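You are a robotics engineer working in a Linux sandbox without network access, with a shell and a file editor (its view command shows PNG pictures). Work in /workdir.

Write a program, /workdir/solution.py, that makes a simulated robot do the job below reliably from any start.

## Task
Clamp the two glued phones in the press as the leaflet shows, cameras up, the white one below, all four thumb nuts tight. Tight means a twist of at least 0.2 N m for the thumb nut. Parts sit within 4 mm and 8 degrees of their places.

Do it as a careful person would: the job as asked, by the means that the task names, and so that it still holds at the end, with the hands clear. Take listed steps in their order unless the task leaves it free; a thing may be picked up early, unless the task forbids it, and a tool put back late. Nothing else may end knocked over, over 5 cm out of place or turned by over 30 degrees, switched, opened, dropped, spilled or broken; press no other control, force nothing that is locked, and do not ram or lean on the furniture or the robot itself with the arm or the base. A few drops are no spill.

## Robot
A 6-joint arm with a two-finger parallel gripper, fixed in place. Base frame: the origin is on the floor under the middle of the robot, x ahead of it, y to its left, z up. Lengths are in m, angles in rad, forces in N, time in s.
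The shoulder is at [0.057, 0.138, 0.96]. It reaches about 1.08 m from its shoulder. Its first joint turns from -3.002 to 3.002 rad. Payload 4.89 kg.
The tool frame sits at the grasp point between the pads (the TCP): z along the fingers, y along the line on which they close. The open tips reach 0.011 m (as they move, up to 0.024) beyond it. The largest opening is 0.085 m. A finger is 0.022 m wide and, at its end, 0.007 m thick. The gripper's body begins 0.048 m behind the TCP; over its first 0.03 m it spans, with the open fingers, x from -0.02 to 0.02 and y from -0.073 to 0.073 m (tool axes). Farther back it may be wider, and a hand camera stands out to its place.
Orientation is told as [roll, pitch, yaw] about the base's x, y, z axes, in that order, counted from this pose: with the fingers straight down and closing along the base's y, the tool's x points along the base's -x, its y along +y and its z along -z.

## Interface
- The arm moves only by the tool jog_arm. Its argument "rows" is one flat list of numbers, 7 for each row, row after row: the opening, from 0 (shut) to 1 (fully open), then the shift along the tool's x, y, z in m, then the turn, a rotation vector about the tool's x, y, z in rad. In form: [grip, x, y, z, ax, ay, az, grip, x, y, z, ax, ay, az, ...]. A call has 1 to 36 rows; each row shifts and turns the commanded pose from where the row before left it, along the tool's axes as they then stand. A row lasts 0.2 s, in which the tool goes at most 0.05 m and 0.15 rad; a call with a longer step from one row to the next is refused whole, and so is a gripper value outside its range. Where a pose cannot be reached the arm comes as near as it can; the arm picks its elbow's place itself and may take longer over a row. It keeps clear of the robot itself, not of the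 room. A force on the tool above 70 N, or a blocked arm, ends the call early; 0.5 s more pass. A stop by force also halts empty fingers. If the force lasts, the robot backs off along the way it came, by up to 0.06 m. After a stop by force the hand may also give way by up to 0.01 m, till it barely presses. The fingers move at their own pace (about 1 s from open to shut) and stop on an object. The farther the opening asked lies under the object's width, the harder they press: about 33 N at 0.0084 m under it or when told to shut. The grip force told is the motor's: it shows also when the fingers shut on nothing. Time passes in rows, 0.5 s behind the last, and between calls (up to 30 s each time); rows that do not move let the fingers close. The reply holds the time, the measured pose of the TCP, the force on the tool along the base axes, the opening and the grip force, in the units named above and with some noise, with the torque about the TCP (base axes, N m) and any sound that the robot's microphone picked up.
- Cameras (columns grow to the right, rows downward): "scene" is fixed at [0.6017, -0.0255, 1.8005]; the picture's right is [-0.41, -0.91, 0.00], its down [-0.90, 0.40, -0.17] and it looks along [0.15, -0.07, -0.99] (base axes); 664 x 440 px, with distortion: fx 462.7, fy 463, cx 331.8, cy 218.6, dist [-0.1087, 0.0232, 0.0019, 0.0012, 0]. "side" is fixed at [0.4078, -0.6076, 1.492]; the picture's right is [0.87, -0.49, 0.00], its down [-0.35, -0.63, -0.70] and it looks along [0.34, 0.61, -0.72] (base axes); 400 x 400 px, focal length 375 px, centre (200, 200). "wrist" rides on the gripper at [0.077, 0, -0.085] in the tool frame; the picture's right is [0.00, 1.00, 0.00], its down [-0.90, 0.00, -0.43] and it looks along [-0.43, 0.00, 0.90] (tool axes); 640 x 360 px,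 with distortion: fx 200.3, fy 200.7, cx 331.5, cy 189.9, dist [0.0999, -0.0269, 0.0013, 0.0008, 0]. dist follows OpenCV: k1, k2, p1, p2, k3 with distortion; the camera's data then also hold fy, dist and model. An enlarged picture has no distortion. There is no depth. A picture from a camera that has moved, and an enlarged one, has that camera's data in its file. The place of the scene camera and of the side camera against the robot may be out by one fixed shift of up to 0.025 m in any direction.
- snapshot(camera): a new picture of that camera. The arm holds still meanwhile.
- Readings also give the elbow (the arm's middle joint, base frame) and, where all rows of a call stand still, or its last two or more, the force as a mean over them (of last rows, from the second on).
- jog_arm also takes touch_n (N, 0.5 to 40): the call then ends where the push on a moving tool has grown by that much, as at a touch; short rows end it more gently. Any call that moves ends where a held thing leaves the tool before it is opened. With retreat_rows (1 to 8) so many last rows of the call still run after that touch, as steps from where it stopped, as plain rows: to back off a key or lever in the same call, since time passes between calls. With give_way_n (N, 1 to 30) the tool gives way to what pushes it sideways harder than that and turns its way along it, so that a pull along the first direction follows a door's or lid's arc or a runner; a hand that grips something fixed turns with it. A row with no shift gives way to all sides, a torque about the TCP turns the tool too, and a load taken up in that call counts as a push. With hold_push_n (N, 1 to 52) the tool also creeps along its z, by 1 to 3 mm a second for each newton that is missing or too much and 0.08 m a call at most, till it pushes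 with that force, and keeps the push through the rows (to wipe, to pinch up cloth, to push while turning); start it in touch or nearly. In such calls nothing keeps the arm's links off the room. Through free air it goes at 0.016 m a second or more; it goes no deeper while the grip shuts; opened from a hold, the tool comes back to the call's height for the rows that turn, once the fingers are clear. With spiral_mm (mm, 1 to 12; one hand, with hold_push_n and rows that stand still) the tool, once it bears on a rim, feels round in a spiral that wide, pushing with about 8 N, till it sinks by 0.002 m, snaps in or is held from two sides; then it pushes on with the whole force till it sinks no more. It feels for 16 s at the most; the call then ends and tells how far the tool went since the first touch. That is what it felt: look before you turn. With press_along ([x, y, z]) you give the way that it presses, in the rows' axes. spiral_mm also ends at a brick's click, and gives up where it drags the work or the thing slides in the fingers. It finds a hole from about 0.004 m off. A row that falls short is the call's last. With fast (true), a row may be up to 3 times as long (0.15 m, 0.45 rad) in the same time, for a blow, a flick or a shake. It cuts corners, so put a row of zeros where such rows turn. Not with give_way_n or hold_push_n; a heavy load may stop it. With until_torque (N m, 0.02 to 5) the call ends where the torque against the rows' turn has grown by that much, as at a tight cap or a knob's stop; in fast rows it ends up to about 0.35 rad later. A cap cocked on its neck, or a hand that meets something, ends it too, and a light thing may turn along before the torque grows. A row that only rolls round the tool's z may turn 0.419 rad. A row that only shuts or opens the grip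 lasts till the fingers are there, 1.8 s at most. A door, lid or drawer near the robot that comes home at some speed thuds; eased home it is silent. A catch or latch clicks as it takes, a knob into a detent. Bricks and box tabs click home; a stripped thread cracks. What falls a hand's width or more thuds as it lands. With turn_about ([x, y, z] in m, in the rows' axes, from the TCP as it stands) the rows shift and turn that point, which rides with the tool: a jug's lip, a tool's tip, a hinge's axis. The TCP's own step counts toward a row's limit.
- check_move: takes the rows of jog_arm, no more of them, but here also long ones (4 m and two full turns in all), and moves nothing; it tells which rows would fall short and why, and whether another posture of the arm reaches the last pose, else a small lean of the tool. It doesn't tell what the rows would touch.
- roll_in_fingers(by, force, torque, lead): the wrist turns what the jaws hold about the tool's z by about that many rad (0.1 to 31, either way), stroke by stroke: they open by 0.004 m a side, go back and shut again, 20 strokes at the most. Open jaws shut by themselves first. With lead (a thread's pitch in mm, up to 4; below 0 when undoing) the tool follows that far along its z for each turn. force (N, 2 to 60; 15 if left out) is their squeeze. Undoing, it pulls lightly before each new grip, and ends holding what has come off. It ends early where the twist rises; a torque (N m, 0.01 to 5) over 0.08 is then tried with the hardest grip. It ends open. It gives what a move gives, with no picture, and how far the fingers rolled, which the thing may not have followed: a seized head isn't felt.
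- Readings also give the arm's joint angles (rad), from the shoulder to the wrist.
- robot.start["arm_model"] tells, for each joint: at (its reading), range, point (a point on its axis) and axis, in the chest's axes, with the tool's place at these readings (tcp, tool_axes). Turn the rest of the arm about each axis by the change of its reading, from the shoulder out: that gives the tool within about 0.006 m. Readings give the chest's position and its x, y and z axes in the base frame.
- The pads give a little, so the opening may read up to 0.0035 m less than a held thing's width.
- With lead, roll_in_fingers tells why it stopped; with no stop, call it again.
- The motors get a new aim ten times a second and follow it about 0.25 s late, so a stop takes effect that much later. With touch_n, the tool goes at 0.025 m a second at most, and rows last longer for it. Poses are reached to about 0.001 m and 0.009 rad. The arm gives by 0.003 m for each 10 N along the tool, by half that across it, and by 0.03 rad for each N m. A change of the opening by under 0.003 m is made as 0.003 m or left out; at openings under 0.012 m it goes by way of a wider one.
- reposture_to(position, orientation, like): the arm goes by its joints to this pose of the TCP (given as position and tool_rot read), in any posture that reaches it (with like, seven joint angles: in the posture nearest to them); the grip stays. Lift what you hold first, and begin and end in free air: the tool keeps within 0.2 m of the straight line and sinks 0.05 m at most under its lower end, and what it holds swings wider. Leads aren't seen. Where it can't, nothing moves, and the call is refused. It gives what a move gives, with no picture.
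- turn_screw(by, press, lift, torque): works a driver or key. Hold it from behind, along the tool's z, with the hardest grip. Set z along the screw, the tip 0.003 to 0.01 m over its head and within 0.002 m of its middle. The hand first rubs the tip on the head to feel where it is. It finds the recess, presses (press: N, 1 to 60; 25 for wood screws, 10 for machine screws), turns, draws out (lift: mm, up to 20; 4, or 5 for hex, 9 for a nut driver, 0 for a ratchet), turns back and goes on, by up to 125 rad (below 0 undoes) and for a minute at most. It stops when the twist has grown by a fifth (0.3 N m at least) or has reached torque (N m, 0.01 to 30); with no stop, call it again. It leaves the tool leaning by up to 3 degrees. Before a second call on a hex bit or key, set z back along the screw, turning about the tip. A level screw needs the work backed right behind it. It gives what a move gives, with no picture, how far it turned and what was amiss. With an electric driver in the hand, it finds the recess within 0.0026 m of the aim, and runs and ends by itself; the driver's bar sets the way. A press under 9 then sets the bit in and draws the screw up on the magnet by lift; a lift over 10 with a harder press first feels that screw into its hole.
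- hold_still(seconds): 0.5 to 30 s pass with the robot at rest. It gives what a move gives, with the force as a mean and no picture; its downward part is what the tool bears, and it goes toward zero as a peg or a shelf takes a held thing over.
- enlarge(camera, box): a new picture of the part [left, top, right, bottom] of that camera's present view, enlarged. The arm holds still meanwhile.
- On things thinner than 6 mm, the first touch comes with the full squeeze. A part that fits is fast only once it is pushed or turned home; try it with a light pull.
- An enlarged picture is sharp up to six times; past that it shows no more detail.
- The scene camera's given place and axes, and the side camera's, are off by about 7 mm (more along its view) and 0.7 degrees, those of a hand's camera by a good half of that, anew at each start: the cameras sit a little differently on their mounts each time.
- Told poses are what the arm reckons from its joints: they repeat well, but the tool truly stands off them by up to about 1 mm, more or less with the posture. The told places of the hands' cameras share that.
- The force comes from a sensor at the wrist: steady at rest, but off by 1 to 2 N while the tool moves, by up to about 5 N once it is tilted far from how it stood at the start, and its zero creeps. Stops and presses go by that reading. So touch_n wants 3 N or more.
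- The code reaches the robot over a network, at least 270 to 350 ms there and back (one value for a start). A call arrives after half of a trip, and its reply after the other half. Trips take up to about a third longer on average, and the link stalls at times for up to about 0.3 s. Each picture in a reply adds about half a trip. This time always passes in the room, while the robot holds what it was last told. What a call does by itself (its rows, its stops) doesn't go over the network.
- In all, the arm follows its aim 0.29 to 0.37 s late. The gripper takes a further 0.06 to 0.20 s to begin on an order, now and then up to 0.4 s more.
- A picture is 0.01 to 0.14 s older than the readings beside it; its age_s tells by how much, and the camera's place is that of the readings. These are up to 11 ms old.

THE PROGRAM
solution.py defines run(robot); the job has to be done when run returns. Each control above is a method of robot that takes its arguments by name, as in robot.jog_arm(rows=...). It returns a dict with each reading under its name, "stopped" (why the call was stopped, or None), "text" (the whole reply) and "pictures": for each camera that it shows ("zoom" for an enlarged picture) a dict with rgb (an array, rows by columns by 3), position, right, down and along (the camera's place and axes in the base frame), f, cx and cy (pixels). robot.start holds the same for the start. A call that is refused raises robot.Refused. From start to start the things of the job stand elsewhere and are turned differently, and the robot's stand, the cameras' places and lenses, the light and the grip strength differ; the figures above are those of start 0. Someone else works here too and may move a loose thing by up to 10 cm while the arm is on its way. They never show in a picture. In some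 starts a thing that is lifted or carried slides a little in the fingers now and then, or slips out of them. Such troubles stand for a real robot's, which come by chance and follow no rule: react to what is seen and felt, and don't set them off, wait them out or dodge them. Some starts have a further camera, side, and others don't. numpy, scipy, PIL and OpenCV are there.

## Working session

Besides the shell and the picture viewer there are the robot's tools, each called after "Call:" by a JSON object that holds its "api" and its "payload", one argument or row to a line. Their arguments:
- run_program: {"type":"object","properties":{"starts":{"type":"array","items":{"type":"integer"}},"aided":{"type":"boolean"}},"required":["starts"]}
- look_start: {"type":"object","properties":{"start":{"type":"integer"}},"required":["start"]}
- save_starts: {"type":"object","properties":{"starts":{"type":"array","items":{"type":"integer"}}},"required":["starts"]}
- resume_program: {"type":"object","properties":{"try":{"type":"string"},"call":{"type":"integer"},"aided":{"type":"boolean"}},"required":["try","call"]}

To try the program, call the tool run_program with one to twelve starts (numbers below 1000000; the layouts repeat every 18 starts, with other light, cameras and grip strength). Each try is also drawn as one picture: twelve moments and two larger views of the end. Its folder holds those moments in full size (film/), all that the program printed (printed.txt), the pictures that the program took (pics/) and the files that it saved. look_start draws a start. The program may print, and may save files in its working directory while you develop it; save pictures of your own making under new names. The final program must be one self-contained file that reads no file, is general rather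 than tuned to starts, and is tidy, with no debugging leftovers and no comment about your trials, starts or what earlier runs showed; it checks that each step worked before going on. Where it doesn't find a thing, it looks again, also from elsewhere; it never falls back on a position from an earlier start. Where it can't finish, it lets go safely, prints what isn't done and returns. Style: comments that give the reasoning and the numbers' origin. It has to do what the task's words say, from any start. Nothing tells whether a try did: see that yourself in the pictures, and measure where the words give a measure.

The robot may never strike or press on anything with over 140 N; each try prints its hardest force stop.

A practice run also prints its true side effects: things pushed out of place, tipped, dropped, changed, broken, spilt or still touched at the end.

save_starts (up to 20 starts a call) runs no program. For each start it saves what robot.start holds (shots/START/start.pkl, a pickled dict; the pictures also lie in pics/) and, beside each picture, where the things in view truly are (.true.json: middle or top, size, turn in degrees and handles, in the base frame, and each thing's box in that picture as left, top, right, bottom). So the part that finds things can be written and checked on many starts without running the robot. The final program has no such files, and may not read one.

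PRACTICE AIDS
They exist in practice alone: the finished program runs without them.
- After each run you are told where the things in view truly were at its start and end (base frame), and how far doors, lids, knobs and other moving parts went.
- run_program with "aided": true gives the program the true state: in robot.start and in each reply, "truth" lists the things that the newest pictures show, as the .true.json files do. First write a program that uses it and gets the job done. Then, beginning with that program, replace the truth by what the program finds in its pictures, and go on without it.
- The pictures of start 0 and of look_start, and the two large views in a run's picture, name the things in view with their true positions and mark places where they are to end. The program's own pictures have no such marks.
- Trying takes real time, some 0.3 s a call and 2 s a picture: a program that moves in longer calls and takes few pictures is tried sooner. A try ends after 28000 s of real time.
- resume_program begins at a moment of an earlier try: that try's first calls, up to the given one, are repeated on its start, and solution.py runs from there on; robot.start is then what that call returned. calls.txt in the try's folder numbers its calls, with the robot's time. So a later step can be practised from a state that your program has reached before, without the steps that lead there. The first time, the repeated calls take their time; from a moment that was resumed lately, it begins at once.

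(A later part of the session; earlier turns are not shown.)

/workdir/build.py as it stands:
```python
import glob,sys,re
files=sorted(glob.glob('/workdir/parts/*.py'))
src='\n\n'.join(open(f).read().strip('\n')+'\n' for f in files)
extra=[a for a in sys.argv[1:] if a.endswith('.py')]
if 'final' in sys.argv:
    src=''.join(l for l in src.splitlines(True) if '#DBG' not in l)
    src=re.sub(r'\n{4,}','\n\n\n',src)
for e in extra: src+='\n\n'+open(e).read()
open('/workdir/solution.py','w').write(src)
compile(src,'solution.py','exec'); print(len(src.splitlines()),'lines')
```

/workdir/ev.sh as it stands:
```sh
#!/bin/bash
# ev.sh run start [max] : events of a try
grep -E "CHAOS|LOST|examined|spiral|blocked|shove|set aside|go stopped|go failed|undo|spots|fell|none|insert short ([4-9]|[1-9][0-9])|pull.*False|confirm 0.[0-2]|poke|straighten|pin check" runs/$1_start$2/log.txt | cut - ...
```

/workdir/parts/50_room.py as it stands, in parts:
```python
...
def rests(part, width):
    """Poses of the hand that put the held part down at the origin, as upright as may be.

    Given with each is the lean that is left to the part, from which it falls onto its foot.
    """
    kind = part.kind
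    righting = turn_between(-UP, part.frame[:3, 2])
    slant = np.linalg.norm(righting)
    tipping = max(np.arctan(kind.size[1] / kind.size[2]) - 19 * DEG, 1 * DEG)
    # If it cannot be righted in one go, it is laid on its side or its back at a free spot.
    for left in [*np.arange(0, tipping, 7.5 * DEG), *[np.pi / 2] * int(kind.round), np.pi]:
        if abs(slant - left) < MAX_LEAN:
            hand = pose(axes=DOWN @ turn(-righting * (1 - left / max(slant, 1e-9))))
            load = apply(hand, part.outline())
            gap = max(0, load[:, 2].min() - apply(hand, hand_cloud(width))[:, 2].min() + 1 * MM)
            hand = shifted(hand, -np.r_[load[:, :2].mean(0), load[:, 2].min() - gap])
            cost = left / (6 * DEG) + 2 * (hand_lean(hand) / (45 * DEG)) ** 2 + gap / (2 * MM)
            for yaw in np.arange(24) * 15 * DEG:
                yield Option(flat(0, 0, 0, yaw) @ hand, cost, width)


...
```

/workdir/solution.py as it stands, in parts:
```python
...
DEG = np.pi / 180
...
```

Call:
{"api": "run_program", "payload": {
  "starts": [39,48,49,51,52,53],
  "aided": true
}}

```text
start 39: the program ran to its end; ended at 836 s after 368 calls; force stops 0; side effects: none; picture: runs/020_start39/film.png
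truly, at the start (base frame, m): silicone pad middle [0.62, 0.109, 0.734], turned -77.0 degrees; glued phone middle [0.615, -0.415, 0.735], turned -97.0 degrees; silicone pad middle [0.712, 0.037, 0.734], turned -85.0 degrees; glued phone middle [0.718, -0.392, 0.735], turned -84.0 degrees; silicone pad middle [0.916, 0.161, 0.734], turned -9.0 degrees; press plate middle [0.848, -0.423, 0.746], turned 29.0 degrees; stop pin middle [0.895, 0.045, 0.761], turned -90.0 degrees; stop pin middle [0.895, 0.005, 0.761], turned -90.0 degrees; buffer sleeve middle [0.563, -0.318, 0.737], turned -37.0 degrees; buffer sleeve middle [0.693, -0.068, 0.737], turned -88.0 degrees; buffer sleeve middle [0.824, 0.034, 0.737], turned 28.0 degrees; buffer sleeve middle [0.918, -0.3, 0.737], turned 7.0 degrees; thumb nut middle [0.641, -0.002, 0.737], turned -97.0 degrees; thumb nut middle [0.687, -0.17, 0.737], turned -154.0 degrees; thumb nut middle [0.587, -0.176, 0.737], turned -78.0 degrees; thumb nut middle [0.677, -0.278, 0.737], turned 117.0 degrees
truly, at the end (base frame, m): silicone pad middle [0.79, -0.18, 0.752], turned -90.0 degrees; glued phone middle [0.789, -0.181, 0.761], turned -91.0 degrees; silicone pad middle [0.79, -0.181, 0.77], turned -91.0 degrees; glued phone middle [0.789, -0.181, 0.779], turned -91.0 degrees; silicone pad middle [0.79, -0.181, 0.788], turned -90.0 degrees; press plate middle [0.791, -0.18, 0.808], turned 90.0 degrees; stop pin middle [0.789, -0.25, 0.763], turned -91.0 degrees; stop pin middle [0.79, -0.109, 0.763], turned -102.0 degrees; buffer sleeve middle [0.823, -0.228, 0.806], turned -18.0 degrees; buffer sleeve middle [0.693, -0.068, 0.737], turned -88.0 degrees; buffer sleeve middle [0.824, 0.034, 0.737], turned 28.0 degrees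; buffer sleeve middle [0.918, -0.3, 0.737], turned 7.0 degrees; thumb nut middle [0.641, -0.002, 0.737], turned -97.0 degrees; thumb nut middle [0.687, -0.17, 0.737], turned -154.0 degrees; thumb nut middle [0.823, -0.228, 0.82], turned -98.0 degrees; thumb nut middle [0.677, -0.278, 0.737], turned 117.0 degrees
The phones are clamped and all four nuts are tight.
real 1104 sim 836

start 48: the program ran to its end; ended at 717 s after 329 calls; force stops 0; side effects: none; picture: runs/020_start48/film.png
truly, at the start (base frame, m): silicone pad middle [0.611, 0.253, 0.734], turned 115.0 degrees; glued phone middle [0.581, -0.206, 0.735], turned -84.0 degrees; silicone pad middle [0.979, 0.219, 0.734], turned -21.0 degrees; glued phone middle [0.667, -0.304, 0.735], turned -93.0 degrees; silicone pad middle [0.736, 0.201, 0.734], turned 79.0 degrees; press plate middle [0.787, -0.305, 0.746], turned -104.0 degrees; stop pin middle [0.845, 0.145, 0.761], turned -90.0 degrees; stop pin middle [0.845, 0.105, 0.761], turned -90.0 degrees; buffer sleeve middle [0.591, -0.084, 0.737], turned -85.0 degrees; buffer sleeve middle [0.645, -0.104, 0.737], turned -56.0 degrees; buffer sleeve middle [0.592, 0.041, 0.737], turned -25.0 degrees; buffer sleeve middle [0.837, -0.14, 0.737], turned 165.0 degrees; thumb nut middle [0.651, 0.131, 0.737], turned 3.0 degrees; thumb nut middle [0.785, 0.094, 0.737], turned 74.0 degrees; thumb nut middle [0.69, 0.063, 0.737], turned 29.0 degrees; thumb nut middle [0.522, -0.343, 0.737], turned 44.0 degrees
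truly, at the end (base frame, m): silicone pad middle [0.74, -0.08, 0.752], turned 90.0 degrees; glued phone middle [0.74, -0.081, 0.761], turned -90.0 degrees; silicone pad middle [0.74, -0.079, 0.788], turned -90.0 degrees; glued phone middle [0.74, -0.081, 0.779], turned -91.0 degrees; silicone pad middle [0.74, -0.081, 0.77], turned 90.0 degrees; press plate middle [0.741, -0.08, 0.808], turned -90.0 degrees; stop pin middle [0.74, -0.151, 0.763], turned -92.0 degrees; stop pin middle [0.74, -0.009, 0.763], turned -79.0 degrees; buffer sleeve middle [0.591, -0.084, 0.737], turned -85.0 degrees; buffer sleeve middle [0.645, -0.104, 0.737], turned -56.0 degrees; buffer sleeve middle [0.774, -0.128, 0.806], turned -33.0 degrees; buffer sleeve middle [0.837, -0.14, 0.737], turned 165.0 degrees; thumb nut middle [0.651, 0.131, 0.737], turned 3.0 degrees; thumb nut middle [0.785, 0.094, 0.737], turned 74.0 degrees; thumb nut middle [0.69, 0.063, 0.737], turned 29.0 degrees; thumb nut middle [0.773, -0.128, 0.821], turned -147.0 degrees
The phones are clamped and all four nuts are tight.
real 938 sim 717

start 49: the program ran to its end; ended at 926 s after 411 calls; force stops 0; side effects: none; picture: runs/020_start49/film.png
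truly, at the start (base frame, m): silicone pad middle [0.58, 0.175, 0.734], turned -92.0 degrees; glued phone middle [0.576, -0.148, 0.735], turned -102.0 degrees; silicone pad middle [0.677, 0.171, 0.734], turned -91.0 degrees; glued phone middle [0.685, -0.243, 0.735], turned -85.0 degrees; silicone pad middle [0.764, 0.175, 0.734], turned -88.0 degrees; press plate middle [0.808, -0.263, 0.746], turned -84.0 degrees; stop pin middle [0.845, 0.195, 0.761], turned -90.0 degrees; stop pin middle [0.845, 0.155, 0.761], turned -90.0 degrees; buffer sleeve middle [0.904, 0.274, 0.737], turned -126.0 degrees; buffer sleeve middle [0.734, 0.291, 0.737], turned -9.0 degrees; buffer sleeve middle [0.643, -0.045, 0.737], turned -63.0 degrees; buffer sleeve middle [0.853, 0.105, 0.737], turned -19.0 degrees; thumb nut middle [0.514, 0.155, 0.737], turned 162.0 degrees; thumb nut middle [0.572, -0.016, 0.737], turned -11.0 degrees; thumb nut middle [0.642, 0.007, 0.737], turned 87.0 degrees; thumb nut middle [0.833, 0.05, 0.737], turned -165.0 degrees
truly, at the end (base frame, m): silicone pad middle [0.74, -0.03, 0.752], turned -90.0 degrees; glued phone middle [0.739, -0.031, 0.761], turned -90.0 degrees; silicone pad middle [0.739, -0.031, 0.77], turned -90.0 degrees; glued phone middle [0.74, -0.029, 0.779], turned -91.0 degrees; silicone pad middle [0.74, -0.03, 0.788], turned -90.0 degrees; press plate middle [0.741, -0.03, 0.808], turned -90.0 degrees; stop pin middle [0.739, -0.1, 0.763], turned -40.0 degrees; stop pin middle [0.74, 0.041, 0.763], turned -92.0 degrees; buffer sleeve middle [0.904, 0.274, 0.737], turned -126.0 degrees; buffer sleeve middle [0.734, 0.291, 0.737], turned -9.0 degrees; buffer sleeve middle [0.773, -0.078, 0.806], turned -63.0 degrees;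 buffer sleeve middle [0.853, 0.105, 0.737], turned -19.0 degrees; thumb nut middle [0.773, -0.078, 0.82], turned 75.0 degrees; thumb nut middle [0.572, -0.016, 0.737], turned -11.0 degrees; thumb nut middle [0.642, 0.007, 0.737], turned 87.0 degrees; thumb nut middle [0.833, 0.05, 0.737], turned -165.0 degrees
The phones are clamped and all four nuts are tight.
real 1172 sim 926

start 51: the program ran to its end; ended at 646 s after 312 calls; force stops 0; side effects: none; picture: runs/020_start51/film.png
truly, at the start (base frame, m): silicone pad middle [0.585, 0.254, 0.734], turned -92.0 degrees; glued phone middle [0.559, -0.207, 0.735], turned -83.0 degrees; silicone pad middle [0.668, 0.22, 0.734], turned -88.0 degrees; glued phone middle [0.642, -0.213, 0.735], turned -93.0 degrees; silicone pad middle [0.762, 0.247, 0.734], turned -74.0 degrees; press plate middle [0.787, -0.17, 0.746], turned -104.0 degrees; stop pin middle [0.845, 0.245, 0.761], turned -90.0 degrees; stop pin middle [0.845, 0.205, 0.761], turned -90.0 degrees; buffer sleeve middle [0.581, 0.155, 0.737], turned 109.0 degrees; buffer sleeve middle [0.712, -0.293, 0.737], turned -103.0 degrees; buffer sleeve middle [0.512, 0.284, 0.737], turned 73.0 degrees; buffer sleeve middle [0.788, 0.142, 0.737], turned -161.0 degrees; thumb nut middle [0.549, 0.03, 0.737], turned 163.0 degrees; thumb nut middle [0.569, -0.073, 0.737], turned -99.0 degrees; thumb nut middle [0.614, 0.108, 0.737], turned -98.0 degrees; thumb nut middle [0.518, -0.087, 0.737], turned 2.0 degrees
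truly, at the end (base frame, m): silicone pad middle [0.74, 0.021, 0.752], turned -90.0 degrees; glued phone middle [0.74, 0.021, 0.761], turned -90.0 degrees; silicone pad middle [0.74, 0.021, 0.77], turned -90.0 degrees; glued phone middle [0.741, 0.022, 0.779], turned -90.0 degrees; silicone pad middle [0.74, 0.023, 0.788], turned -90.0 degrees; press plate middle [0.741, 0.021, 0.808], turned -90.0 degrees; stop pin middle [0.74, -0.05, 0.763], turned -102.0 degrees; stop pin middle [0.74, 0.091, 0.763], turned -90.0 degrees; buffer sleeve middle [0.581, 0.155, 0.737], turned 109.0 degrees; buffer sleeve middle [0.712, -0.293, 0.737], turned -103.0 degrees; buffer sleeve middle [0.774, -0.028, 0.806], turned 39.0 degrees; buffer sleeve middle [0.788, 0.142, 0.737], turned -161.0 degrees; thumb nut middle [0.549, 0.03, 0.737], turned 163.0 degrees; thumb nut middle [0.569, -0.073, 0.737], turned -99.0 degrees; thumb nut middle [0.614, 0.108, 0.737], turned -98.0 degrees; thumb nut middle [0.773, -0.028, 0.82], turned -89.0 degrees
The phones are clamped and all four nuts are tight.
real 921 sim 646

start 52: the program ran to its end; ended at 756 s after 354 calls; force stops 0; side effects: none; picture: runs/020_start52/film.png
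truly, at the start (base frame, m): silicone pad middle [0.619, 0.184, 0.734], turned -90.0 degrees; glued phone middle [0.631, -0.368, 0.735], turned -107.0 degrees; silicone pad middle [0.669, 0.029, 0.734], turned 91.0 degrees; glued phone middle [0.728, -0.359, 0.735], turned -86.0 degrees; silicone pad middle [0.963, 0.195, 0.734], turned 94.0 degrees; press plate middle [0.83, -0.383, 0.746], turned -91.0 degrees; stop pin middle [0.895, 0.095, 0.761], turned -90.0 degrees; stop pin middle [0.895, 0.055, 0.761], turned -90.0 degrees; buffer sleeve middle [0.603, 0.074, 0.737], turned -42.0 degrees; buffer sleeve middle [0.677, -0.23, 0.737], turned -118.0 degrees; buffer sleeve middle [0.669, -0.068, 0.737], turned 116.0 degrees; buffer sleeve middle [0.631, -0.069, 0.737], turned -94.0 degrees; thumb nut middle [0.889, -0.116, 0.737], turned 104.0 degrees; thumb nut middle [0.7, -0.133, 0.737], turned -111.0 degrees; thumb nut middle [0.691, -0.186, 0.737], turned -174.0 degrees; thumb nut middle [0.62, -0.169, 0.737], turned 117.0 degrees
truly, at the end (base frame, m): silicone pad middle [0.791, -0.13, 0.752], turned -90.0 degrees; glued phone middle [0.791, -0.13, 0.761], turned -90.0 degrees; silicone pad middle [0.79, -0.128, 0.77], turned 90.0 degrees; glued phone middle [0.79, -0.13, 0.779], turned -90.0 degrees; silicone pad middle [0.79, -0.129, 0.788], turned 90.0 degrees; press plate middle [0.791, -0.129, 0.808], turned -90.0 degrees; stop pin middle [0.791, -0.2, 0.763], turned -89.0 degrees; stop pin middle [0.79, -0.059, 0.763], turned -90.0 degrees; buffer sleeve middle [0.824, -0.178, 0.806], turned -68.0 degrees; buffer sleeve middle [0.677, -0.23, 0.737], turned -118.0 degrees; buffer sleeve middle [0.669, -0.068, 0.737], turned 116.0 degrees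; buffer sleeve middle [0.631, -0.069, 0.737], turned -94.0 degrees; thumb nut middle [0.889, -0.116, 0.737], turned 104.0 degrees; thumb nut middle [0.7, -0.133, 0.737], turned -111.0 degrees; thumb nut middle [0.691, -0.186, 0.737], turned -174.0 degrees; thumb nut middle [0.824, -0.178, 0.82], turned 108.0 degrees
The phones are clamped and all four nuts are tight.
real 1031 sim 756

start 53: the program ran to its end; ended at 990 s after 463 calls; force stops 0; side effects: none; picture: runs/020_start53/film.png
truly, at the start (base frame, m): silicone pad middle [0.638, 0.241, 0.734], turned -85.0 degrees; glued phone middle [0.634, -0.232, 0.735], turned -77.0 degrees; silicone pad middle [0.731, 0.226, 0.734], turned 102.0 degrees; glued phone middle [0.733, -0.167, 0.735], turned -83.0 degrees; silicone pad middle [0.831, 0.206, 0.734], turned -89.0 degrees; press plate middle [0.861, -0.217, 0.746], turned -119.0 degrees; stop pin middle [0.895, 0.245, 0.761], turned -90.0 degrees; stop pin middle [0.895, 0.205, 0.761], turned -90.0 degrees; buffer sleeve middle [0.909, 0.079, 0.737], turned 144.0 degrees; buffer sleeve middle [0.593, -0.072, 0.737], turned 118.0 degrees; buffer sleeve middle [0.599, 0.125, 0.737], turned -165.0 degrees; buffer sleeve middle [0.87, -0.089, 0.737], turned -82.0 degrees; thumb nut middle [0.676, 0.04, 0.737], turned -109.0 degrees; thumb nut middle [0.672, 0.122, 0.737], turned 110.0 degrees; thumb nut middle [0.563, 0.295, 0.737], turned 38.0 degrees; thumb nut middle [0.669, -0.065, 0.737], turned -175.0 degrees
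truly, at the end (base frame, m): silicone pad middle [0.791, 0.018, 0.752], turned -90.0 degrees; glued phone middle [0.79, 0.019, 0.761], turned -90.0 degrees; silicone pad middle [0.79, 0.02, 0.77], turned 90.0 degrees; glued phone middle [0.791, 0.018, 0.779], turned -90.0 degrees; silicone pad middle [0.79, 0.02, 0.788], turned -90.0 degrees; press plate middle [0.791, 0.02, 0.808], turned -90.0 degrees; stop pin middle [0.79, -0.051, 0.763], turned -101.0 degrees; stop pin middle [0.791, 0.09, 0.763], turned 59.0 degrees; buffer sleeve middle [0.909, 0.079, 0.737], turned 144.0 degrees; buffer sleeve middle [0.825, -0.028, 0.806], turned -32.0 degrees; buffer sleeve middle [0.599, 0.125, 0.737], turned -165.0 degrees; buffer sleeve middle [0.87, -0.089, 0.737], turned -82.0 degrees; thumb nut middle [0.676, 0.04, 0.737], turned -109.0 degrees; thumb nut middle [0.824, -0.028, 0.821], turned 86.0 degrees; thumb nut middle [0.748, 0.219, 0.742], turned 75.0 degrees; thumb nut middle [0.669, -0.065, 0.737], turned -175.0 degrees
The phones are clamped and all four nuts are tight.
real 1215 sim 990
```

```bash
cd /workdir && for s in 39 49 53; do echo == $s; ./ev.sh 020 $s 60 130 | grep -v "pin check.*tilt [01]$"; done; for s in 48 51 52; do echo == $s; ./ev.sh 020 $s 60 130 | grep -E "flipped|aside|examined|insert|blocked"; done
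```

```text
== 39
  70.4 CHAOS tumble stop pin [-89.  36. 133.]
  73.8 LOST stop pin 0.0 [-91.9  12.4 157.1] [-94.3 105.4  39. ] 
  99.1 examined stop pin [-89.  36.] score 0.76 at [-143.4   14.6    5. ] lean 90 s007 TRUTH off [-0. -0. -0.] tilt 90
 206.0 CHAOS pretend flipped white phone
 230.2   best of 1: none
 243.0 set aside short 3.3 lean 180 at [ -64. -149.   11.] True
 276.5 examined white phone [ -64. -149.] score 0.76 at [ -62.5 -151.2    5. ] lean 0 s017 TRUTH off [-0. -2. -0.] tilt 0
 276.5 CHAOS pretend flipped again white phone
 297.0   best of 1: none
 303.1 set aside short -0.6 lean 180 at [ -64. -149.   11.] True
 336.3 examined white phone [ -64. -149.] score 0.80 at [ -62.8 -147.5    5. ] lean 0 s018 TRUTH off [-1. -1. -0.] tilt 0
 480.7 CHAOS pin push 4 True
 489.0 shoved None [-0.2, 3.6, 0.8]
 500.1 pin check 0.96 tint 1.00 lean 4.0 [ 0.1 -3.5] s030 TRUTH off [-1. -2. -0.] tilt 4
 500.1 straighten [ 0.1 -3.5  0. ]
 508.6 shoved None [-0.1, -2.3, -0.1]
 577.1 CHAOS pretend flipped thumb nut
 607.3 set aside short 1.2 lean 90 at [192.  27.  13.] True
 635.9 examined thumb nut [192.  27.] score 0.89 at [200.3  33.1  13.1] lean 90 s040 TRUTH off [-0. -1.  1.] tilt 90
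 669.1 set aside short -0.5 lean 15 at [-243.  -67.    3.] True
 698.9 examined thumb nut [-243.  -67.] score 0.93 at [-241.8  -67.2   10. ] lean 0 s041 TRUTH off [-1. -1.  0.] tilt 0
== 49
  95.4 go stopped: stopped in row 10: the held thing left the tool; the commanded pose is 0.0
  95.4 LOST stop pin 0.0 [ 70.3   0.8 185.8] [-1.157e+02  1.377e+02  1.000e-01] stopped in row 10: the held thing left the tool; t
 120.8 examined stop pin [70.  1.] score 0.60 at [163.3   4.3   5. ] lean 90 s010 TRUTH off [ 1. -1. -0.] tilt 90
 146.6 examined stop pin [163.   4.] score 0.56 at [163.1   4.2   5. ] lean 90 s011 TRUTH off [ 1. -0. -0.] tilt 90
 169.5   best of 36: none
 177.3 set aside short -0.1 lean 90 at [ -55. -142.    5.] True
 202.9 examined stop pin [ -55. -142.] score 0.74 at [ -80.9 -149.1    5. ] lean 90 s012 TRUTH off [-1. -0. -0.] tilt 90
 330.0 examined silicone pad [-201.  -63.] score 0.98 at [-296.8  -78.7    4. ] lean 0 s022 TRUTH off [-0. -0. -0.] tilt 0
 356.5 examined silicone pad [-297.  -79.] score 0.98 at [-296.7  -78.7    4. ] lean 0 s023 TRUTH off [-0. -1. -0.] tilt 0
 403.8 CHAOS pin push 2 True
 412.3 shoved None [0.0, 2.4, 0.9]
 427.5 pin check 0.64 tint 1.00 lean 3.3 [-0.2 -2.9] s026 TRUTH off [-1. -1. -0.] tilt 3
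 427.5 straighten [-0.2 -2.9  0. ]
 436.0 shoved None [0.0, -1.2, 0.4]
 445.8 CHAOS pretend flipped green phone
 464.6   best of 1: none
 471.0 set aside short 0.2 lean 180 at [239. -89.  10.] True
 495.8 examined green phone [239. -89.] score 0.74 at [240.  -89.4   5.7] lean 0 s030 TRUTH off [-1. -0.  1.] tilt 0
 495.8 CHAOS pretend flipped again green phone
 523.6   best of 1: none
 529.5 set aside short 1.0 lean 180 at [239. -89.  10.] True
 554.6 examined green phone [239. -89.] score 0.70 at [239.2 -90.    5. ] lean 0 s031 TRUTH off [-1. -0. -0.] tilt 0
 672.3 CHAOS pretend flipped thumb nut
 701.1 set aside short 0.4 lean 90 at [-221.  -95.   13.] True
 729.7 examined thumb nut [-221.  -95.] score 0.82 at [-216.6  -86.4   13.1] lean 90 s044 TRUTH off [-1. -1.  1.] tilt 90
 765.8 set aside short 0.9 lean 8 at [-201.  -68.    2.] True
 794.4 examined thumb nut [-201.  -68.] score 0.90 at [-200.4  -69.4   10. ] lean 0 s045 TRUTH off [-1. -1.  0.] tilt 0
== 53
  65.6 CHAOS tumble stop pin [-97.  34. 134.]
  68.4 LOST stop pin 0.0 [-92.9  11.8 158.5] [-111.7   95.6   43.1] 
  91.4 examined stop pin [-97.  34.] score 0.82 at [-156.7   56.3   13. ] lean 90 s007 TRUTH off [ 1. -2. -0.] tilt 90
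 109.7 go stopped: stopped in row 4: the held thing left the tool; the commanded pose is  0.0
 109.7 LOST stop pin 0.0 [-143.7   42.7  146.7] [ -61.6 -146.7  -12.5] stopped in row 4: the held thing left the tool; the command
 136.6 examined stop pin [-156.   56.] score 0.65 at [-125.8   14.6   13.2] lean 90 s008 TRUTH off [ 1. -1.  0.] tilt 90
 228.5 insert short 33.0 stopped in row 14: the held thing left the tool; t [-4.8, 0.5, 0.6] 0.0465
 228.5 LOST silicone pad 0.0465 [ 0.9 -3.3 73.4] [-179.8   -0.7   -0.2] stopped in row 14: the held thing left the tool; the comma
 251.0 examined silicone pad [ 0. -3.] score 0.85 at [ 1.9  0.8 22.6] lean 0 s016 TRUTH off [ 1. -1.  0.] tilt 0
 251.0 fell into its seat
 256.0 pin check 0.93 tint 0.90 lean 0.5 [0.6 0.1] s017 TRUTH off [ 1. -1. -0.] tilt 180
 269.8 CHAOS pretend flipped white phone
 292.8   best of 1: none
 301.4 set aside short 4.6 lean 60 at [-199. -148.   55.] True
 326.1 examined white phone [-199. -148.] score 0.86 at [-195.  -148.4    5. ] lean 180 s021 TRUTH off [ 1. -0. -0.] tilt 180
 346.9   best of 1: none
 356.1 set aside short 1.3 lean 60 at [ 152. -150.   55.] True
 383.9 examined white phone [ 152. -150.] score 0.88 at [ 151.  -152.4    5. ] lean 0 s022 TRUTH off [ 1. -1. -0.] tilt 0
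 383.9 CHAOS pretend flipped again white phone
 404.5   best of 1: none
 410.5 set aside short 0.2 lean 180 at [ 176. -148.   10.] True
 438.0 examined white phone [ 176. -148.] score 0.79 at [ 176.6 -147.9    5. ] lean 0 s023 TRUTH off [ 0. -1. -0.] tilt 0
 469.2 CHAOS pin push 1 True
 476.9 shoved None [-0.4, 3.3, 0.1]
 481.0 pin check 0.92 tint 0.94 lean 0.9 [0.5 0.6] s025 TRUTH off [ 1. -2. -0.] tilt 180
 621.9 CHAOS tumble buffer sleeve [  44. -126.  122.]
 625.1 LOST buffer sleeve 0.0087 [  43.8 -139.9  137. ] [-102.1  105.9   37.3] 
 650.1 examined buffer sleeve [  44. -126.] score 0.87 at [-119.9 -155.1    9.1] lean 90 s041 TRUTH off [ 2. -2.  1.] tilt 90
 675.5 examined buffer sleeve [-120. -155.] score 0.96 at [-120.3 -155.8    9.1] lean 90 s042 TRUTH off [ 2. -1.  1.] tilt 90
 693.5   best of 36: none
 701.8 set aside short -0.7 lean 23 at [-241.  -30.    4.] True
 732.7 examined buffer sleeve [-241.  -30.] score 0.93 at [-241.   -28.8    7. ] lean 0 s043 TRUTH off [ 1. -1. -0.] tilt 0
 774.1 CHAOS pretend flipped thumb nut
 805.0 set aside short 1.4 lean 90 at [-205.  -54.   13.] True
 832.0 examined thumb nut [-205.  -54.] score 0.84 at [-120.8  -57.4   10. ] lean 0 s047 TRUTH off [ 1. -1.  0.] tilt 0
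 863.6 examined thumb nut [-121.  -57.] score 0.94 at [-120.6  -56.8   10. ] lean 0 s048 TRUTH off [ 2. -1.  0.] tilt 0
== 48
  78.8 insert short 10.6 stopped in row 5: the force on the tool changed by [0.2, 0.4, -1.4] 0.0101
 170.6 CHAOS pretend flipped white phone
 199.1 set aside short -0.1 lean 180 at [  96. -129.   10.] True
 227.6 examined white phone [  96. -129.] score 0.96 at [  96.8 -128.9    5.5] lean 0 s016 TRUTH off [ 0. -0.  1.] tilt 0
 227.6 CHAOS pretend flipped again white phone
 255.9 set aside short 0.4 lean 180 at [  96. -129.   10.] True
 284.6 examined white phone [  96. -129.] score 0.92 at [  96.1 -129.     5. ] lean 0 s017 TRUTH off [ 0. -1.  0.] tilt 0
 578.5 examined thumb nut [ 136. -137.] score 0.95 at [ 142.  -123.2   10. ] lean 0 s039 TRUTH off [-0. -0.  1.] tilt 0
== 51
 140.9 CHAOS pretend flipped white phone
 171.7 set aside short -0.1 lean 180 at [  59. -109.   10.] True
 197.0 examined white phone [  59. -109.] score 0.86 at [  59.6 -107.6    5. ] lean 0 s016 TRUTH off [ 1. -1. -0.] tilt 0
 197.0 CHAOS pretend flipped again white phone
 228.9 set aside short -0.8 lean 180 at [  59. -109.   11.] True
 254.7 examined white phone [  59. -109.] score 0.86 at [  59.  -108.3    5. ] lean 0 s017 TRUTH off [ 0.  0. -0.] tilt 0
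 521.0 examined thumb nut [  54. -139.] score 0.94 at [  58.5 -125.3   10. ] lean 0 s038 TRUTH off [ 0. -0.  0.] tilt 0
== 52
 146.1 CHAOS pretend flipped white phone
 177.6 set aside short 0.1 lean 180 at [-184.   -9.   10.] True
 202.2 examined white phone [-184.   -9.] score 0.91 at [-183.9   -7.3    6.6] lean 0 s016 TRUTH off [-0.  1.  1.] tilt 0
 202.2 CHAOS pretend flipped again white phone
 235.6 set aside short 0.3 lean 180 at [-184.   -9.   12.] True
 260.2 examined white phone [-184.   -9.] score 0.92 at [-184.5   -8.1    6.5] lean 0 s017 TRUTH off [-0.  0.  1.] tilt 0
 443.4 insert short 14.4 stopped in row 8: the force on the tool changed by [-0.1, -0.1, -3.3] 0.0241
 450.9 insert short 21.3 stopped in row 6: the force on the tool changed by [-0.1, -0.7, -3.2] 0.0241
 498.1 insert short 22.7 stopped in row 5: the force on the tool changed by [-0.1, -1.2, -1.3] 0.0168
 515.4 CHAOS pretend flipped thumb nut
 544.1 set aside short 0.9 lean 90 at [-200.  -65.   13.] True
 568.3 examined thumb nut [-200.  -65.] score 0.86 at [-210.8  -69.    13.1] lean 90 s042 TRUTH off [0. 1. 0.] tilt 90
 601.7 set aside short -0.8 lean 8 at [235.  11.   1.] True
 629.5 examined thumb nut [235.  11.] score 0.92 at [234.8  11.7  10. ] lean 0 s043 TRUTH off [-0.  1. -0.] tilt 0
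```

```bash
cd /workdir && for s in 39 48 51 52 49; do echo == $s; grep -A9 "flipped again" runs/020_start$s/log.txt | grep -E "best of|gripped" | cut -c1-150; done; cat t20.py | head -40
```

```text
== 39
 276.5   best of 952 (0.1s) cost 38.9/40.0 gap 8.1 yaw/lean -180.0 [-0. 52.  0.] spare 0.486 j6 2.70 w 57.0 True
 292.1 gripped 0.0568 True [-3.6  0.  13.6] [ -0.  -52.6   0. ] [1.2, -1.4, 2.2]
 297.0   best of 1: none
 297.0   best of 120 (0.1s) cost 42.7/43.7 gap 8.2 yaw/lean 180.0 [-0. 53.  0.] spare 0.483 j6 2.72 w 57.0 True
== 48
 227.6   best of 836 (0.1s) cost 38.9/39.6 gap 12.5 yaw/lean -30.0 [ 0. 52.  0.] spare 0.113 j6 -0.01 w 57.0 True
 245.4 gripped 0.0569 True [-4.3  0.  14.3] [ -0.  -52.7   0. ] [0.0, -0.4, 2.3]
 250.1   best of 1: none
 250.1   best of 24 (0.0s) cost 40.8/41.4 gap 12.2 yaw/lean -30.0 [-0. 53.  0.] spare 0.112 j6 -0.01 w 57.0 True
== 51
 197.0   best of 968 (0.1s) cost 38.9/40.2 gap 11.6 yaw/lean 105.0 [ 0. 52.  0.] spare 0.377 j6 -1.92 w 57.0 True
 218.7 gripped 0.0568 True [-3.5  0.  13.6] [ -0.  -52.6   0. ] [2.1, -4.5, -1.6]
 223.4   best of 1: none
 223.4   best of 96 (0.1s) cost 42.4/42.4 gap 12.8 yaw/lean 105.0 [-0. 53.  0.] spare 0.378 j6 -1.93 w 57.0 True
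== 52
 202.2   best of 636 (0.1s) cost 36.5/38.6 gap 20.9 yaw/lean 150.0 [-0. 52.  0.] spare 0.311 j6 -2.78 w 57.0 True
 225.2 gripped 0.0571 True [-4.4  0.  11.1] [ -0.  -52.6   0. ] [1.0, 1.3, 0.4]
 229.8   best of 1: none
 229.8   best of 96 (0.1s) cost 37.5/38.0 gap 20.4 yaw/lean 150.0 [ 0. 53.  0.] spare 0.311 j6 -2.78 w 57.0 True
== 49
 495.8   best of 1012 (0.1s) cost 38.9/40.4 gap 16.1 yaw/lean 90.0 [ 0. 52.  0.] spare 0.321 j6 -2.12 w 57.0 True
 518.8 gripped 0.0567 True [-4.7  0.  14.7] [ -0.  -52.4   0. ] [-1.4, -1.4, 2.9]
 523.6   best of 1: none
 523.6   best of 72 (0.1s) cost 32.7/32.7 gap 16.4 yaw/lean 90.0 [ 0. 52.  0.] spare 0.320 j6 -2.10 w 57.0 True
# offline: survey + nominal plans + routes on all layouts
from t7 import *
import pickle,time,sys,dev
class R: pass
out=[]
dev.log=lambda *a:out.append(a)
def setup(i):
    r=R();r.start=pickle.load(open(f'shots/{i}/start.pkl','rb'));b=Job(r);T=things(i);b.level=.73
    P=[F for k,F,t in T if k is PIN];b.rack=Part(RACK,shifted(P[0],(P[1]-P[0])[:3,3]/2-[0,0,.004]))
    pic=r.start['pictures']['scene'];v=View(pic,np.eye(4));g=MAT_COLOUR/np.median(v.rgb[mat_pixels(v)],0);v=View(pic,np.eye(4),g)
    b.press=flat(*(b.rack.frame@flat(.195,-.105,0))[:2,3],.73,yaw_of(P[0]))
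    f=find([v],BASE,b.press[:3,3],.15,depth=.03)
    if f: v.camera=b.press@inverse(b.facing_robot(f[0][1]))@v.camera
    b.mat=in_mm((-291,-217),(291,137));b.loose=[Part(k,F) for k,F,t in T];b.scene.snapshot=lambda:v
    b.surroundings=[(b.press @ flat(*(box[:2] + box[2:4]) / 2, 0), np.r_[box[2:4] - box[:2], box[4]]) for box in KEEP_OUT]+[b.find_leaflet()]
    return b
if __name__=='__main__':
  for i in map(int,sys.argv[1:]):
    out.clear();b=setup(i);print(i,*out[-1],'bearing %.0f'%(b.arm.bearing(b.press[:3,3])/DEG));t=time.time()
    for p in list(b.loose):
        out.clear();h=b.plan_grasp(p);loc=np.round((inverse(b.press)@p.frame)[:2,3]*1000)
        if h is None or hand_lean(h.hand)>.01 or float(out[0][0].split('/')[1].split()[0])>9: print('    ',p.kind.name,loc,*out[0])
        if h is None:
            b.push=lambda h,w,d:print('     HAND',show(inverse(b.press)@h.hand),w,d);b.shove(p);continue
        b.arm.reading=dict(b.arm.reading,gripper_width=h.width);b.held=Part(p.kind,inverse(h.hand)@p.frame);b.grasp=h
        pl=b.plan_place(b.press@flat(*([0,0] if not p.kind.round else [.07,0] if p.kind is PIN else STUDS[0]),.068 if p.kind is not PIN else .006))
        if pl is None: print('     no place',p.kind.name,loc)
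        else:
            rt=b.route(b.aloft(h.hand),b.aloft(pl))
            if len(rt)>1: print('     route',p.kind.name,loc,[np.round((inverse(b.press)@x)[:2,3]*1000).tolist() for x in rt])
        b.held=None
    print('    %.1fs'%(time.time()-t))
```

```bash
cd /workdir && python3 - <<'E'
def sub(f,a,b):
    s=open(f).read(); assert s.count(a)==1,(f,a,s.count(a)); open(f,'w').write(s.replace(a,b))
sub('parts/50_room.py','''    tipping = max(np.arctan(kind.size[1] / kind.size[2]) - 19 * DEG, 1 * DEG)
''','''    # Chamfers and the nut's narrow collar make the round parts tip over sooner than a box.
    margin = (19 if kind.round else 12) * DEG
    tipping = max(np.arctan(kind.size[1] / kind.size[2]) - margin, 1 * DEG)
''')
E
cat parts/20_vision.py | grep -v "#DBG"; python3 build.py final; awk 'length>100 {print FILENAME": "FNR": "length}' solution.py | wc -l; python3 -m pyflakes solution.py 2>&1 | head
```

```text
# ---------------------------------------------------------------- pictures

class View:
    """A picture with its camera. `mount` corrects the told pose, `gain` the colour cast."""

    def __init__(self, picture, mount, gain=1.0):
        self.rgb = (picture["rgb"] * gain).astype(np.float32)
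        self.soft = cv2.GaussianBlur(self.rgb, (0, 0), 0.8)
        axes = np.array([picture["right"], picture["down"], picture["along"]], float).T
        self.told = pose(picture["position"], Rotation.from_matrix(axes).as_matrix())
        self.camera = self.told @ mount
        self.focal = np.array([picture["f"], picture.get("fy", picture["f"])], float)
        # The told centre counts from the picture's corner, arrays from a pixel's middle.
        self.centre = np.array([picture["cx"], picture["cy"]], float) - 0.5
        self.dist = picture.get("dist")
        self.clear = np.ones(self.rgb.shape[:2], np.uint8)

    def project(self, points, camera=None):
        camera = self.camera if camera is None else camera
        local = (np.asarray(points) - camera[:3, 3]) @ camera[:3, :3]
        xy = local[..., :2] / np.maximum(local[..., 2:], 1 * MM)
        if self.dist is not None:
            k1, k2, p1, p2, k3 = self.dist
            x, y = xy[..., 0], xy[..., 1]
            r2 = x * x + y * y
            held = np.minimum(r2, 3.5)   # the polynomial folds back beyond the picture
            gain = 1 + held * (k1 + held * (k2 + held * k3))
            xy = np.stack([x * gain + 2 * p1 * x * y + p2 * (r2 + 2 * x * x),
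                           y * gain + 2 * p2 * x * y + p1 * (r2 + 2 * y * y)], -1)
        return xy * self.focal + self.centre

    def scale(self, point):
        """Pixels per metre at a point."""
        return self.focal[0] / max((point - self.camera[:3, 3]) @ self.camera[:3, 2], 0.02)

    def margin(self, point):
        """How far inside the picture's border a point is seen, in pixels."""
        uv = self.project(point)
        return min(*uv, *(self.clear.shape[::-1] - uv))

    def paint(self, image, corners, value):
        """Fill a convex body's outline in an image of this view's size."""
        outline = cv2.convexHull(np.clip(self.project(corners), -2e4, 2e4).astype(np.int32))
        cv2.fillConvexPoly(image, outline, value)

    def hide(self, corners):
        """Mark what lies behind a convex body as unseen."""
        self.paint(self.clear, corners, 0)

    def facing(self, frame):
        """Which face of a part is in view: 1 its top, -1 its underside, 0 neither."""
        height = frame[:3, 2] @ (self.camera[:3, 3] - frame[:3, 3])
        return np.sign(height) * (abs(height) > 0.05)

    def sees(self, uv):
        height, width = self.clear.shape
        u, v = np.rint(uv[..., 0]).astype(int), np.rint(uv[..., 1]).astype(int)
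        inside = (u > 1) & (u < width - 2) & (v > 1) & (v < height - 2)
        return inside & (self.clear[np.clip(v, 0, height - 1), np.clip(u, 0, width - 1)] > 0)

    def sample(self, uv):
        return np.stack([map_coordinates(self.soft[..., c], [uv[..., 1], uv[..., 0]], order=1,
                                         mode="nearest") for c in range(3)], -1)

    def colour(self, frame, points):
        """The median colour at those of a part's points that are in view, or None."""
        uv = self.project(apply(frame, points))
        uv = uv[self.sees(uv)]
        return np.median(self.sample(uv), 0) if len(uv) > len(points) / 4 else None


def contour(view, kind, frame, count=160):
    """Points (part frame) on the edges that the view should show, with their normals."""
    def seen(points):
        return view.project(apply(frame, points)).astype(np.float32)

    def spaced(loop, number):
        loop = np.vstack([loop, loop[:1]])
        step = np.diff(seen(loop).astype(float), axis=0)
        length = np.linalg.norm(step, axis=1) + 1e-9
        run = np.r_[0, np.cumsum(length)]
        at = (np.arange(number) + 0.5) / number * run[-1]
        i = np.searchsorted(run, at) - 1
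        return np.c_[loop[i] + (loop[i + 1] - loop[i]) * ((at - run[i]) / length[i])[:, None],
                     np.c_[step[i, 1], -step[i, 0]] / length[i, None]]

    hulls = [piece[cv2.convexHull(seen(piece), returnPoints=False)[:, 0]] for piece in kind.pieces]
    edges = [spaced(hull, number) for hull, number in zip(hulls, (count, count // 2))]
    if len(hulls) > 1:
        # Only the outline of both pieces together is sure to show.
        edges = [edge[[cv2.pointPolygonTest(other, uv.tolist(), False) < 0 for uv in seen(edge[:, :3])]]
                 for edge, other in zip(edges, map(seen, hulls[::-1]))]
    rims = [rim for rim in kind.rims if (1 if rim[0, 2] else -1) == view.facing(frame)]
    edges = np.vstack(edges + [spaced(rim, count // 3 // len(rims)) for rim in rims])
    return edges[:, :3], edges[:, 3:]


def find_edges(view, uv, normals, reach):
    """The colour step on each normal within `reach` pixels: its place and if it is there."""
    steps = np.linspace(-reach, reach, 2 * int(min(max(2 * reach, 6), 24)) + 1)
    across = normals[:, None] * steps[None, :, None] + uv[:, None]
    ahead = view.sample(across + 0.6 * normals[:, None])
    behind = view.sample(across - 0.6 * normals[:, None])
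    slope = np.linalg.norm(ahead - behind, axis=2)
    peak = (slope[:, 1:-1] >= slope[:, :-2]) & (slope[:, 1:-1] >= slope[:, 2:])
    # Of two steps of like strength the nearer is meant.
    best = np.argmax(peak * slope[:, 1:-1] * (1 - 0.6 * (steps[1:-1] / reach) ** 2), 1) + 1
    row = np.arange(len(uv))
    low, top, high = (slope[row, best + k] for k in (-1, 0, 1))
    offset = steps[best] + (steps[1] - steps[0]) * np.clip(
        0.5 * (low - high) / np.minimum(low - 2 * top + high, -1e-6), -1, 1)
    # Grain alone gives steps of about 2 levels, more in bright places.
    level = ahead[row, best].mean(1)
    found = peak[row, best - 1] & (top > 3.5 + 0.025 * level) & view.sees(uv)
    return uv + normals * offset[:, None], found


class Edges:
    """The edges that a view shows within `reach` of where a part's should be."""

    def __init__(self, view, kind, frame, reach, count=160):
        self.view = view
        self.scale = view.scale(frame[:3, 3])
        points, normals = contour(view, kind, frame, count)
        uv = view.project(apply(frame, points))
        self.expected = max(view.sees(uv).sum(), 0.45 * len(uv))
        uv, found = find_edges(view, uv, normals, reach * self.scale)
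        self.points, self.normals, self.uv = points[found], normals[found], uv[found]

    def misses(self, frame, camera=None):
        off = self.view.project(apply(frame, self.points), camera) - self.uv
        return (off * self.normals).sum(1) / self.scale


def solve(misses, spread, start, width):
    """Robust least squares for misses(x) (in m), x being held near 0 by its `spread`."""
    free = np.flatnonzero(spread)
    x = np.array(start, float)
    for _ in range(4):
        miss = misses(x)
        slopes = np.stack([(misses(x + 1e-5 * np.eye(len(x))[i]) - miss) / 1e-5 for i in free], 1)
        # Neighbouring edge points share their errors: each counts as good to 1 mm only.
        weight = 1 / (1 + (miss / width) ** 2) / MM ** 2
        hold = 1 / spread[free] ** 2
        x[free] -= np.linalg.solve(slopes.T @ (slopes * weight[:, None]) + np.diag(hold),
                                   slopes.T @ (weight * miss) + hold * x[free])
    return x


def best_guess(view, kind, frame, pivot, guesses, grain):
    """Of many changes to a part's pose, the one that lays its edges on the picture's."""
    shrink = min(1.0, 1.5 / (view.scale(frame[:3, 3]) * grain))
    small = cv2.resize(view.rgb, None, fx=shrink, fy=shrink, interpolation=cv2.INTER_AREA)
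    small = cv2.GaussianBlur(np.log(small + 25), (0, 0), 0.8)
    down, right = np.gradient(small, axis=(0, 1))
    points, normals = contour(view, kind, frame, 90)
    points = apply(inverse(pivot) @ frame, points)
    moved = np.einsum("gij,pj->gpi", turn(guesses[:, 3:]), points) + guesses[:, None, :3]
    uv = view.project(apply(pivot, moved))
    seen = view.sees(uv)
    u, v = (np.clip(np.rint((uv[..., i] + 0.5) * shrink - 0.5), 0, small.shape[1 - i] - 1)
            .astype(int) for i in (0, 1))
    slope = np.linalg.norm(right[v, u] * normals[:, :1] + down[v, u] * normals[:, 1:], axis=2)
    score = (seen * slope / (slope + 0.12)).sum(1) / np.maximum(seen.sum(1), 0.5 * len(points))
    span = np.maximum(np.abs(guesses).max(0), 1e-9)
    return guesses[np.argmax(score * (1 - 0.08 * np.linalg.norm(guesses / span, axis=1)))]


def grid(**ranges):
    """All pose changes within the given (lowest, highest, step) of x, y, z, pitch and yaw."""
    axes = [np.arange(ranges[name][0], ranges[name][1] + 1e-9, ranges[name][2])
            if name in ranges else [0.0] for name in ("x", "y", "z", "roll", "pitch", "yaw")]
    return np.stack(np.meshgrid(*axes), -1).reshape(-1, 6)


def fit(views, kind, frame, spread, pivot, guesses=None, grain=1 * MM):
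    """Lay a part's edges on the pictures'. Gives its pose and the share of edges that fit.

    The part is moved along and about the axes of `pivot`: first by the best of `guesses`,
    then finely. `spread` tells how far off each of the six may be (0: known).
    """
    # Views from different postures of the arm agree to about 1 mm only.
    fine = max(0.35 * MM if len(views) == 1 else 0.9 * MM, 0.7 / views[0].scale(frame[:3, 3]))
    local = inverse(pivot) @ frame

    def placed(x):
        return pivot @ nudge(x) @ local

    def misses(x):
        at = placed(x)
        return np.concatenate([edge.misses(at) for edge in edges])

    x = np.zeros(6) if guesses is None else best_guess(views[0], kind, frame, pivot, guesses, grain)
    for reach in np.maximum([2.5 * grain, 1.5 * grain, 2.5 * fine, 0], 2 * fine):
        edges = [Edges(view, kind, placed(x), reach) for view in views]
        if len(misses(x)) < 20:
            return frame, 0.0
        x = solve(misses, np.array(spread, float), x, reach / 4)
    return placed(x), float((np.abs(misses(x)) < fine).sum() / sum(edge.expected for edge in edges))
2011 lines
32
python3.13: No module named pyflakes
```

```bash
cd /workdir && grep -nE '^.{101,}$' parts/*.py | grep -v "#DBG" | sed 's/parts\///'
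```

```text
20_vision.py:93:        edges = [edge[[cv2.pointPolygonTest(other, uv.tolist(), False) < 0 for uv in seen(edge[:, :3])]]
30_finding.py:40:    points = middle + (kind.body - middle) * np.where(np.arange(len(kind.body)) % 2, 0.55, 0.8)[:, None]
30_finding.py:55:        total += seen * likeness(cv2.remap(view.soft, uv[..., 0], uv[..., 1], cv2.INTER_LINEAR), tint)
30_finding.py:203:        uv = view.project(self.points).clip(-10, 1e4).astype(np.float32).reshape(-1, self.shape[2], 2)
30_finding.py:209:        cells = np.rint((points @ axes.transpose(0, 2, 1) + places[:, None] - self.corner) / self.cell)
30_finding.py:233:                new_places = places + np.einsum("nij,nj->ni", axes, step[0] * (kind.size / 5 + 4 * MM))
30_finding.py:283:            frame, share = fit(views, kind, frame, [0.01, 0.01, lift, tilt, tilt, spin], pivot, grain=grain)
50_room.py:80:        yield [(x, 0, height / 2) for x in in_mm(0, -20, 20, -38, 38, -54, 54)], heading(np.pi / 2), kind.width
50_room.py:102:            axes = frame[:3, :3] @ np.c_[np.cross(side * line, z), side * line, z] @ turn([skew, 0, 0])
60_bench.py:129:        """The stops of a way that is straight or, near the leaflet or the wall, by the mat's front."""
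60_bench.py:132:            local[:2] = np.clip(local[:2], [self.mat[0, 0] + 50 * MM, -1], [self.mat[1, 0] - 70 * MM, -30 * MM])
60_bench.py:216:        around = np.vstack([points + margin * way for way in np.vstack([np.eye(3)[:2], -np.eye(3)[:2]])])
60_bench.py:285:                     for pair in find([view], BASE, spotted[:3, 3] + [0, 0, step], 0.17, depth=15 * MM)]
60_bench.py:332:        self.surroundings = [(self.press @ flat(*(box[:2] + box[2:4]) / 2, 0), np.r_[box[2:4] - box[:2], box[4]])
60_bench.py:357:        frame, share = fit([self.scene.snapshot()], LEAFLET, guess, [0.05, 0.05, 0.003, 0.01, 0, 0.2],
60_bench.py:397:        spots = [spot for spot in spots + list(blots(views, kind, centre, 0.52)) if self.in_work_area(spot)]
60_bench.py:399:        for spot in spots[:5] + list(apply(self.press, list(product((0, -0.22, 0.22), (0.03, -0.14), [0])))):
60_bench.py:415:        for stand in sorted(filter(None, stands), key=lambda stand: self.arm.posture(stand.hand)[2]):
60_bench.py:422:        score, part = make_out(views, Space(views, kind, spot, self.known(), self.solids(), mat), kind, seats)
70_job.py:16:    twist = 0 if kind.round else wrap(yaw_of(local)) if kind in PHONES else wrap(2 * yaw_of(local)) / 2
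70_job.py:71:        counts = {kind: count - sum(part.kind is kind for part in self.mounted) for kind, count in KIT.items()}
70_job.py:95:        return min(parts, key=lambda part: (not part.strayed, apart(part.frame, pose(self.arm.shoulder))))
70_job.py:187:            sweep = np.vstack([points + way * length for length in np.linspace(8 * MM, distance, 8)])
70_job.py:266:        view = self.look(apply(self.arm.measured(), part.outline()), 6 * MM if kind.round else 15 * MM)
70_job.py:277:        steady, steady_share = fit([view], shape, expected, [1 * MM, 1 * MM, 0.2 * MM, 0.005, 0.01, yaw], pivot)
70_job.py:292:        hands = [seat @ flat(0, 0, 0, 2 * np.pi * i / ways) @ inverse(part.frame) for i in range(ways)]
70_job.py:344:            arm.send([arm.aim] * 2, hold_push_n=10, spiral_mm=2.5, press_along=(-arm.aim[2, :3]).tolist())
70_job.py:381:        stand = self.best(Option(self.aloft(hand_pose(seat[:3, 3], inward + by)), abs(by) / (10 * DEG), FULL_OPENING)
70_job.py:409:        place = self.best((Option(shifted(rest.hand, spot), rest.cost + cost, width) for rest, (spot, cost)
70_job.py:410:                           in product(rests(part, width), self.free_spots(kind))), load=part.cloud())
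70_job.py:440:                           for option in grasps(nut) if hand_lean(option.hand) < 1 * DEG), around=nut)
70_job.py:507:            if reply["stopped"] and "torque" in reply["stopped"] and abs(reply["fingers rolled"]) < 0.1:
```

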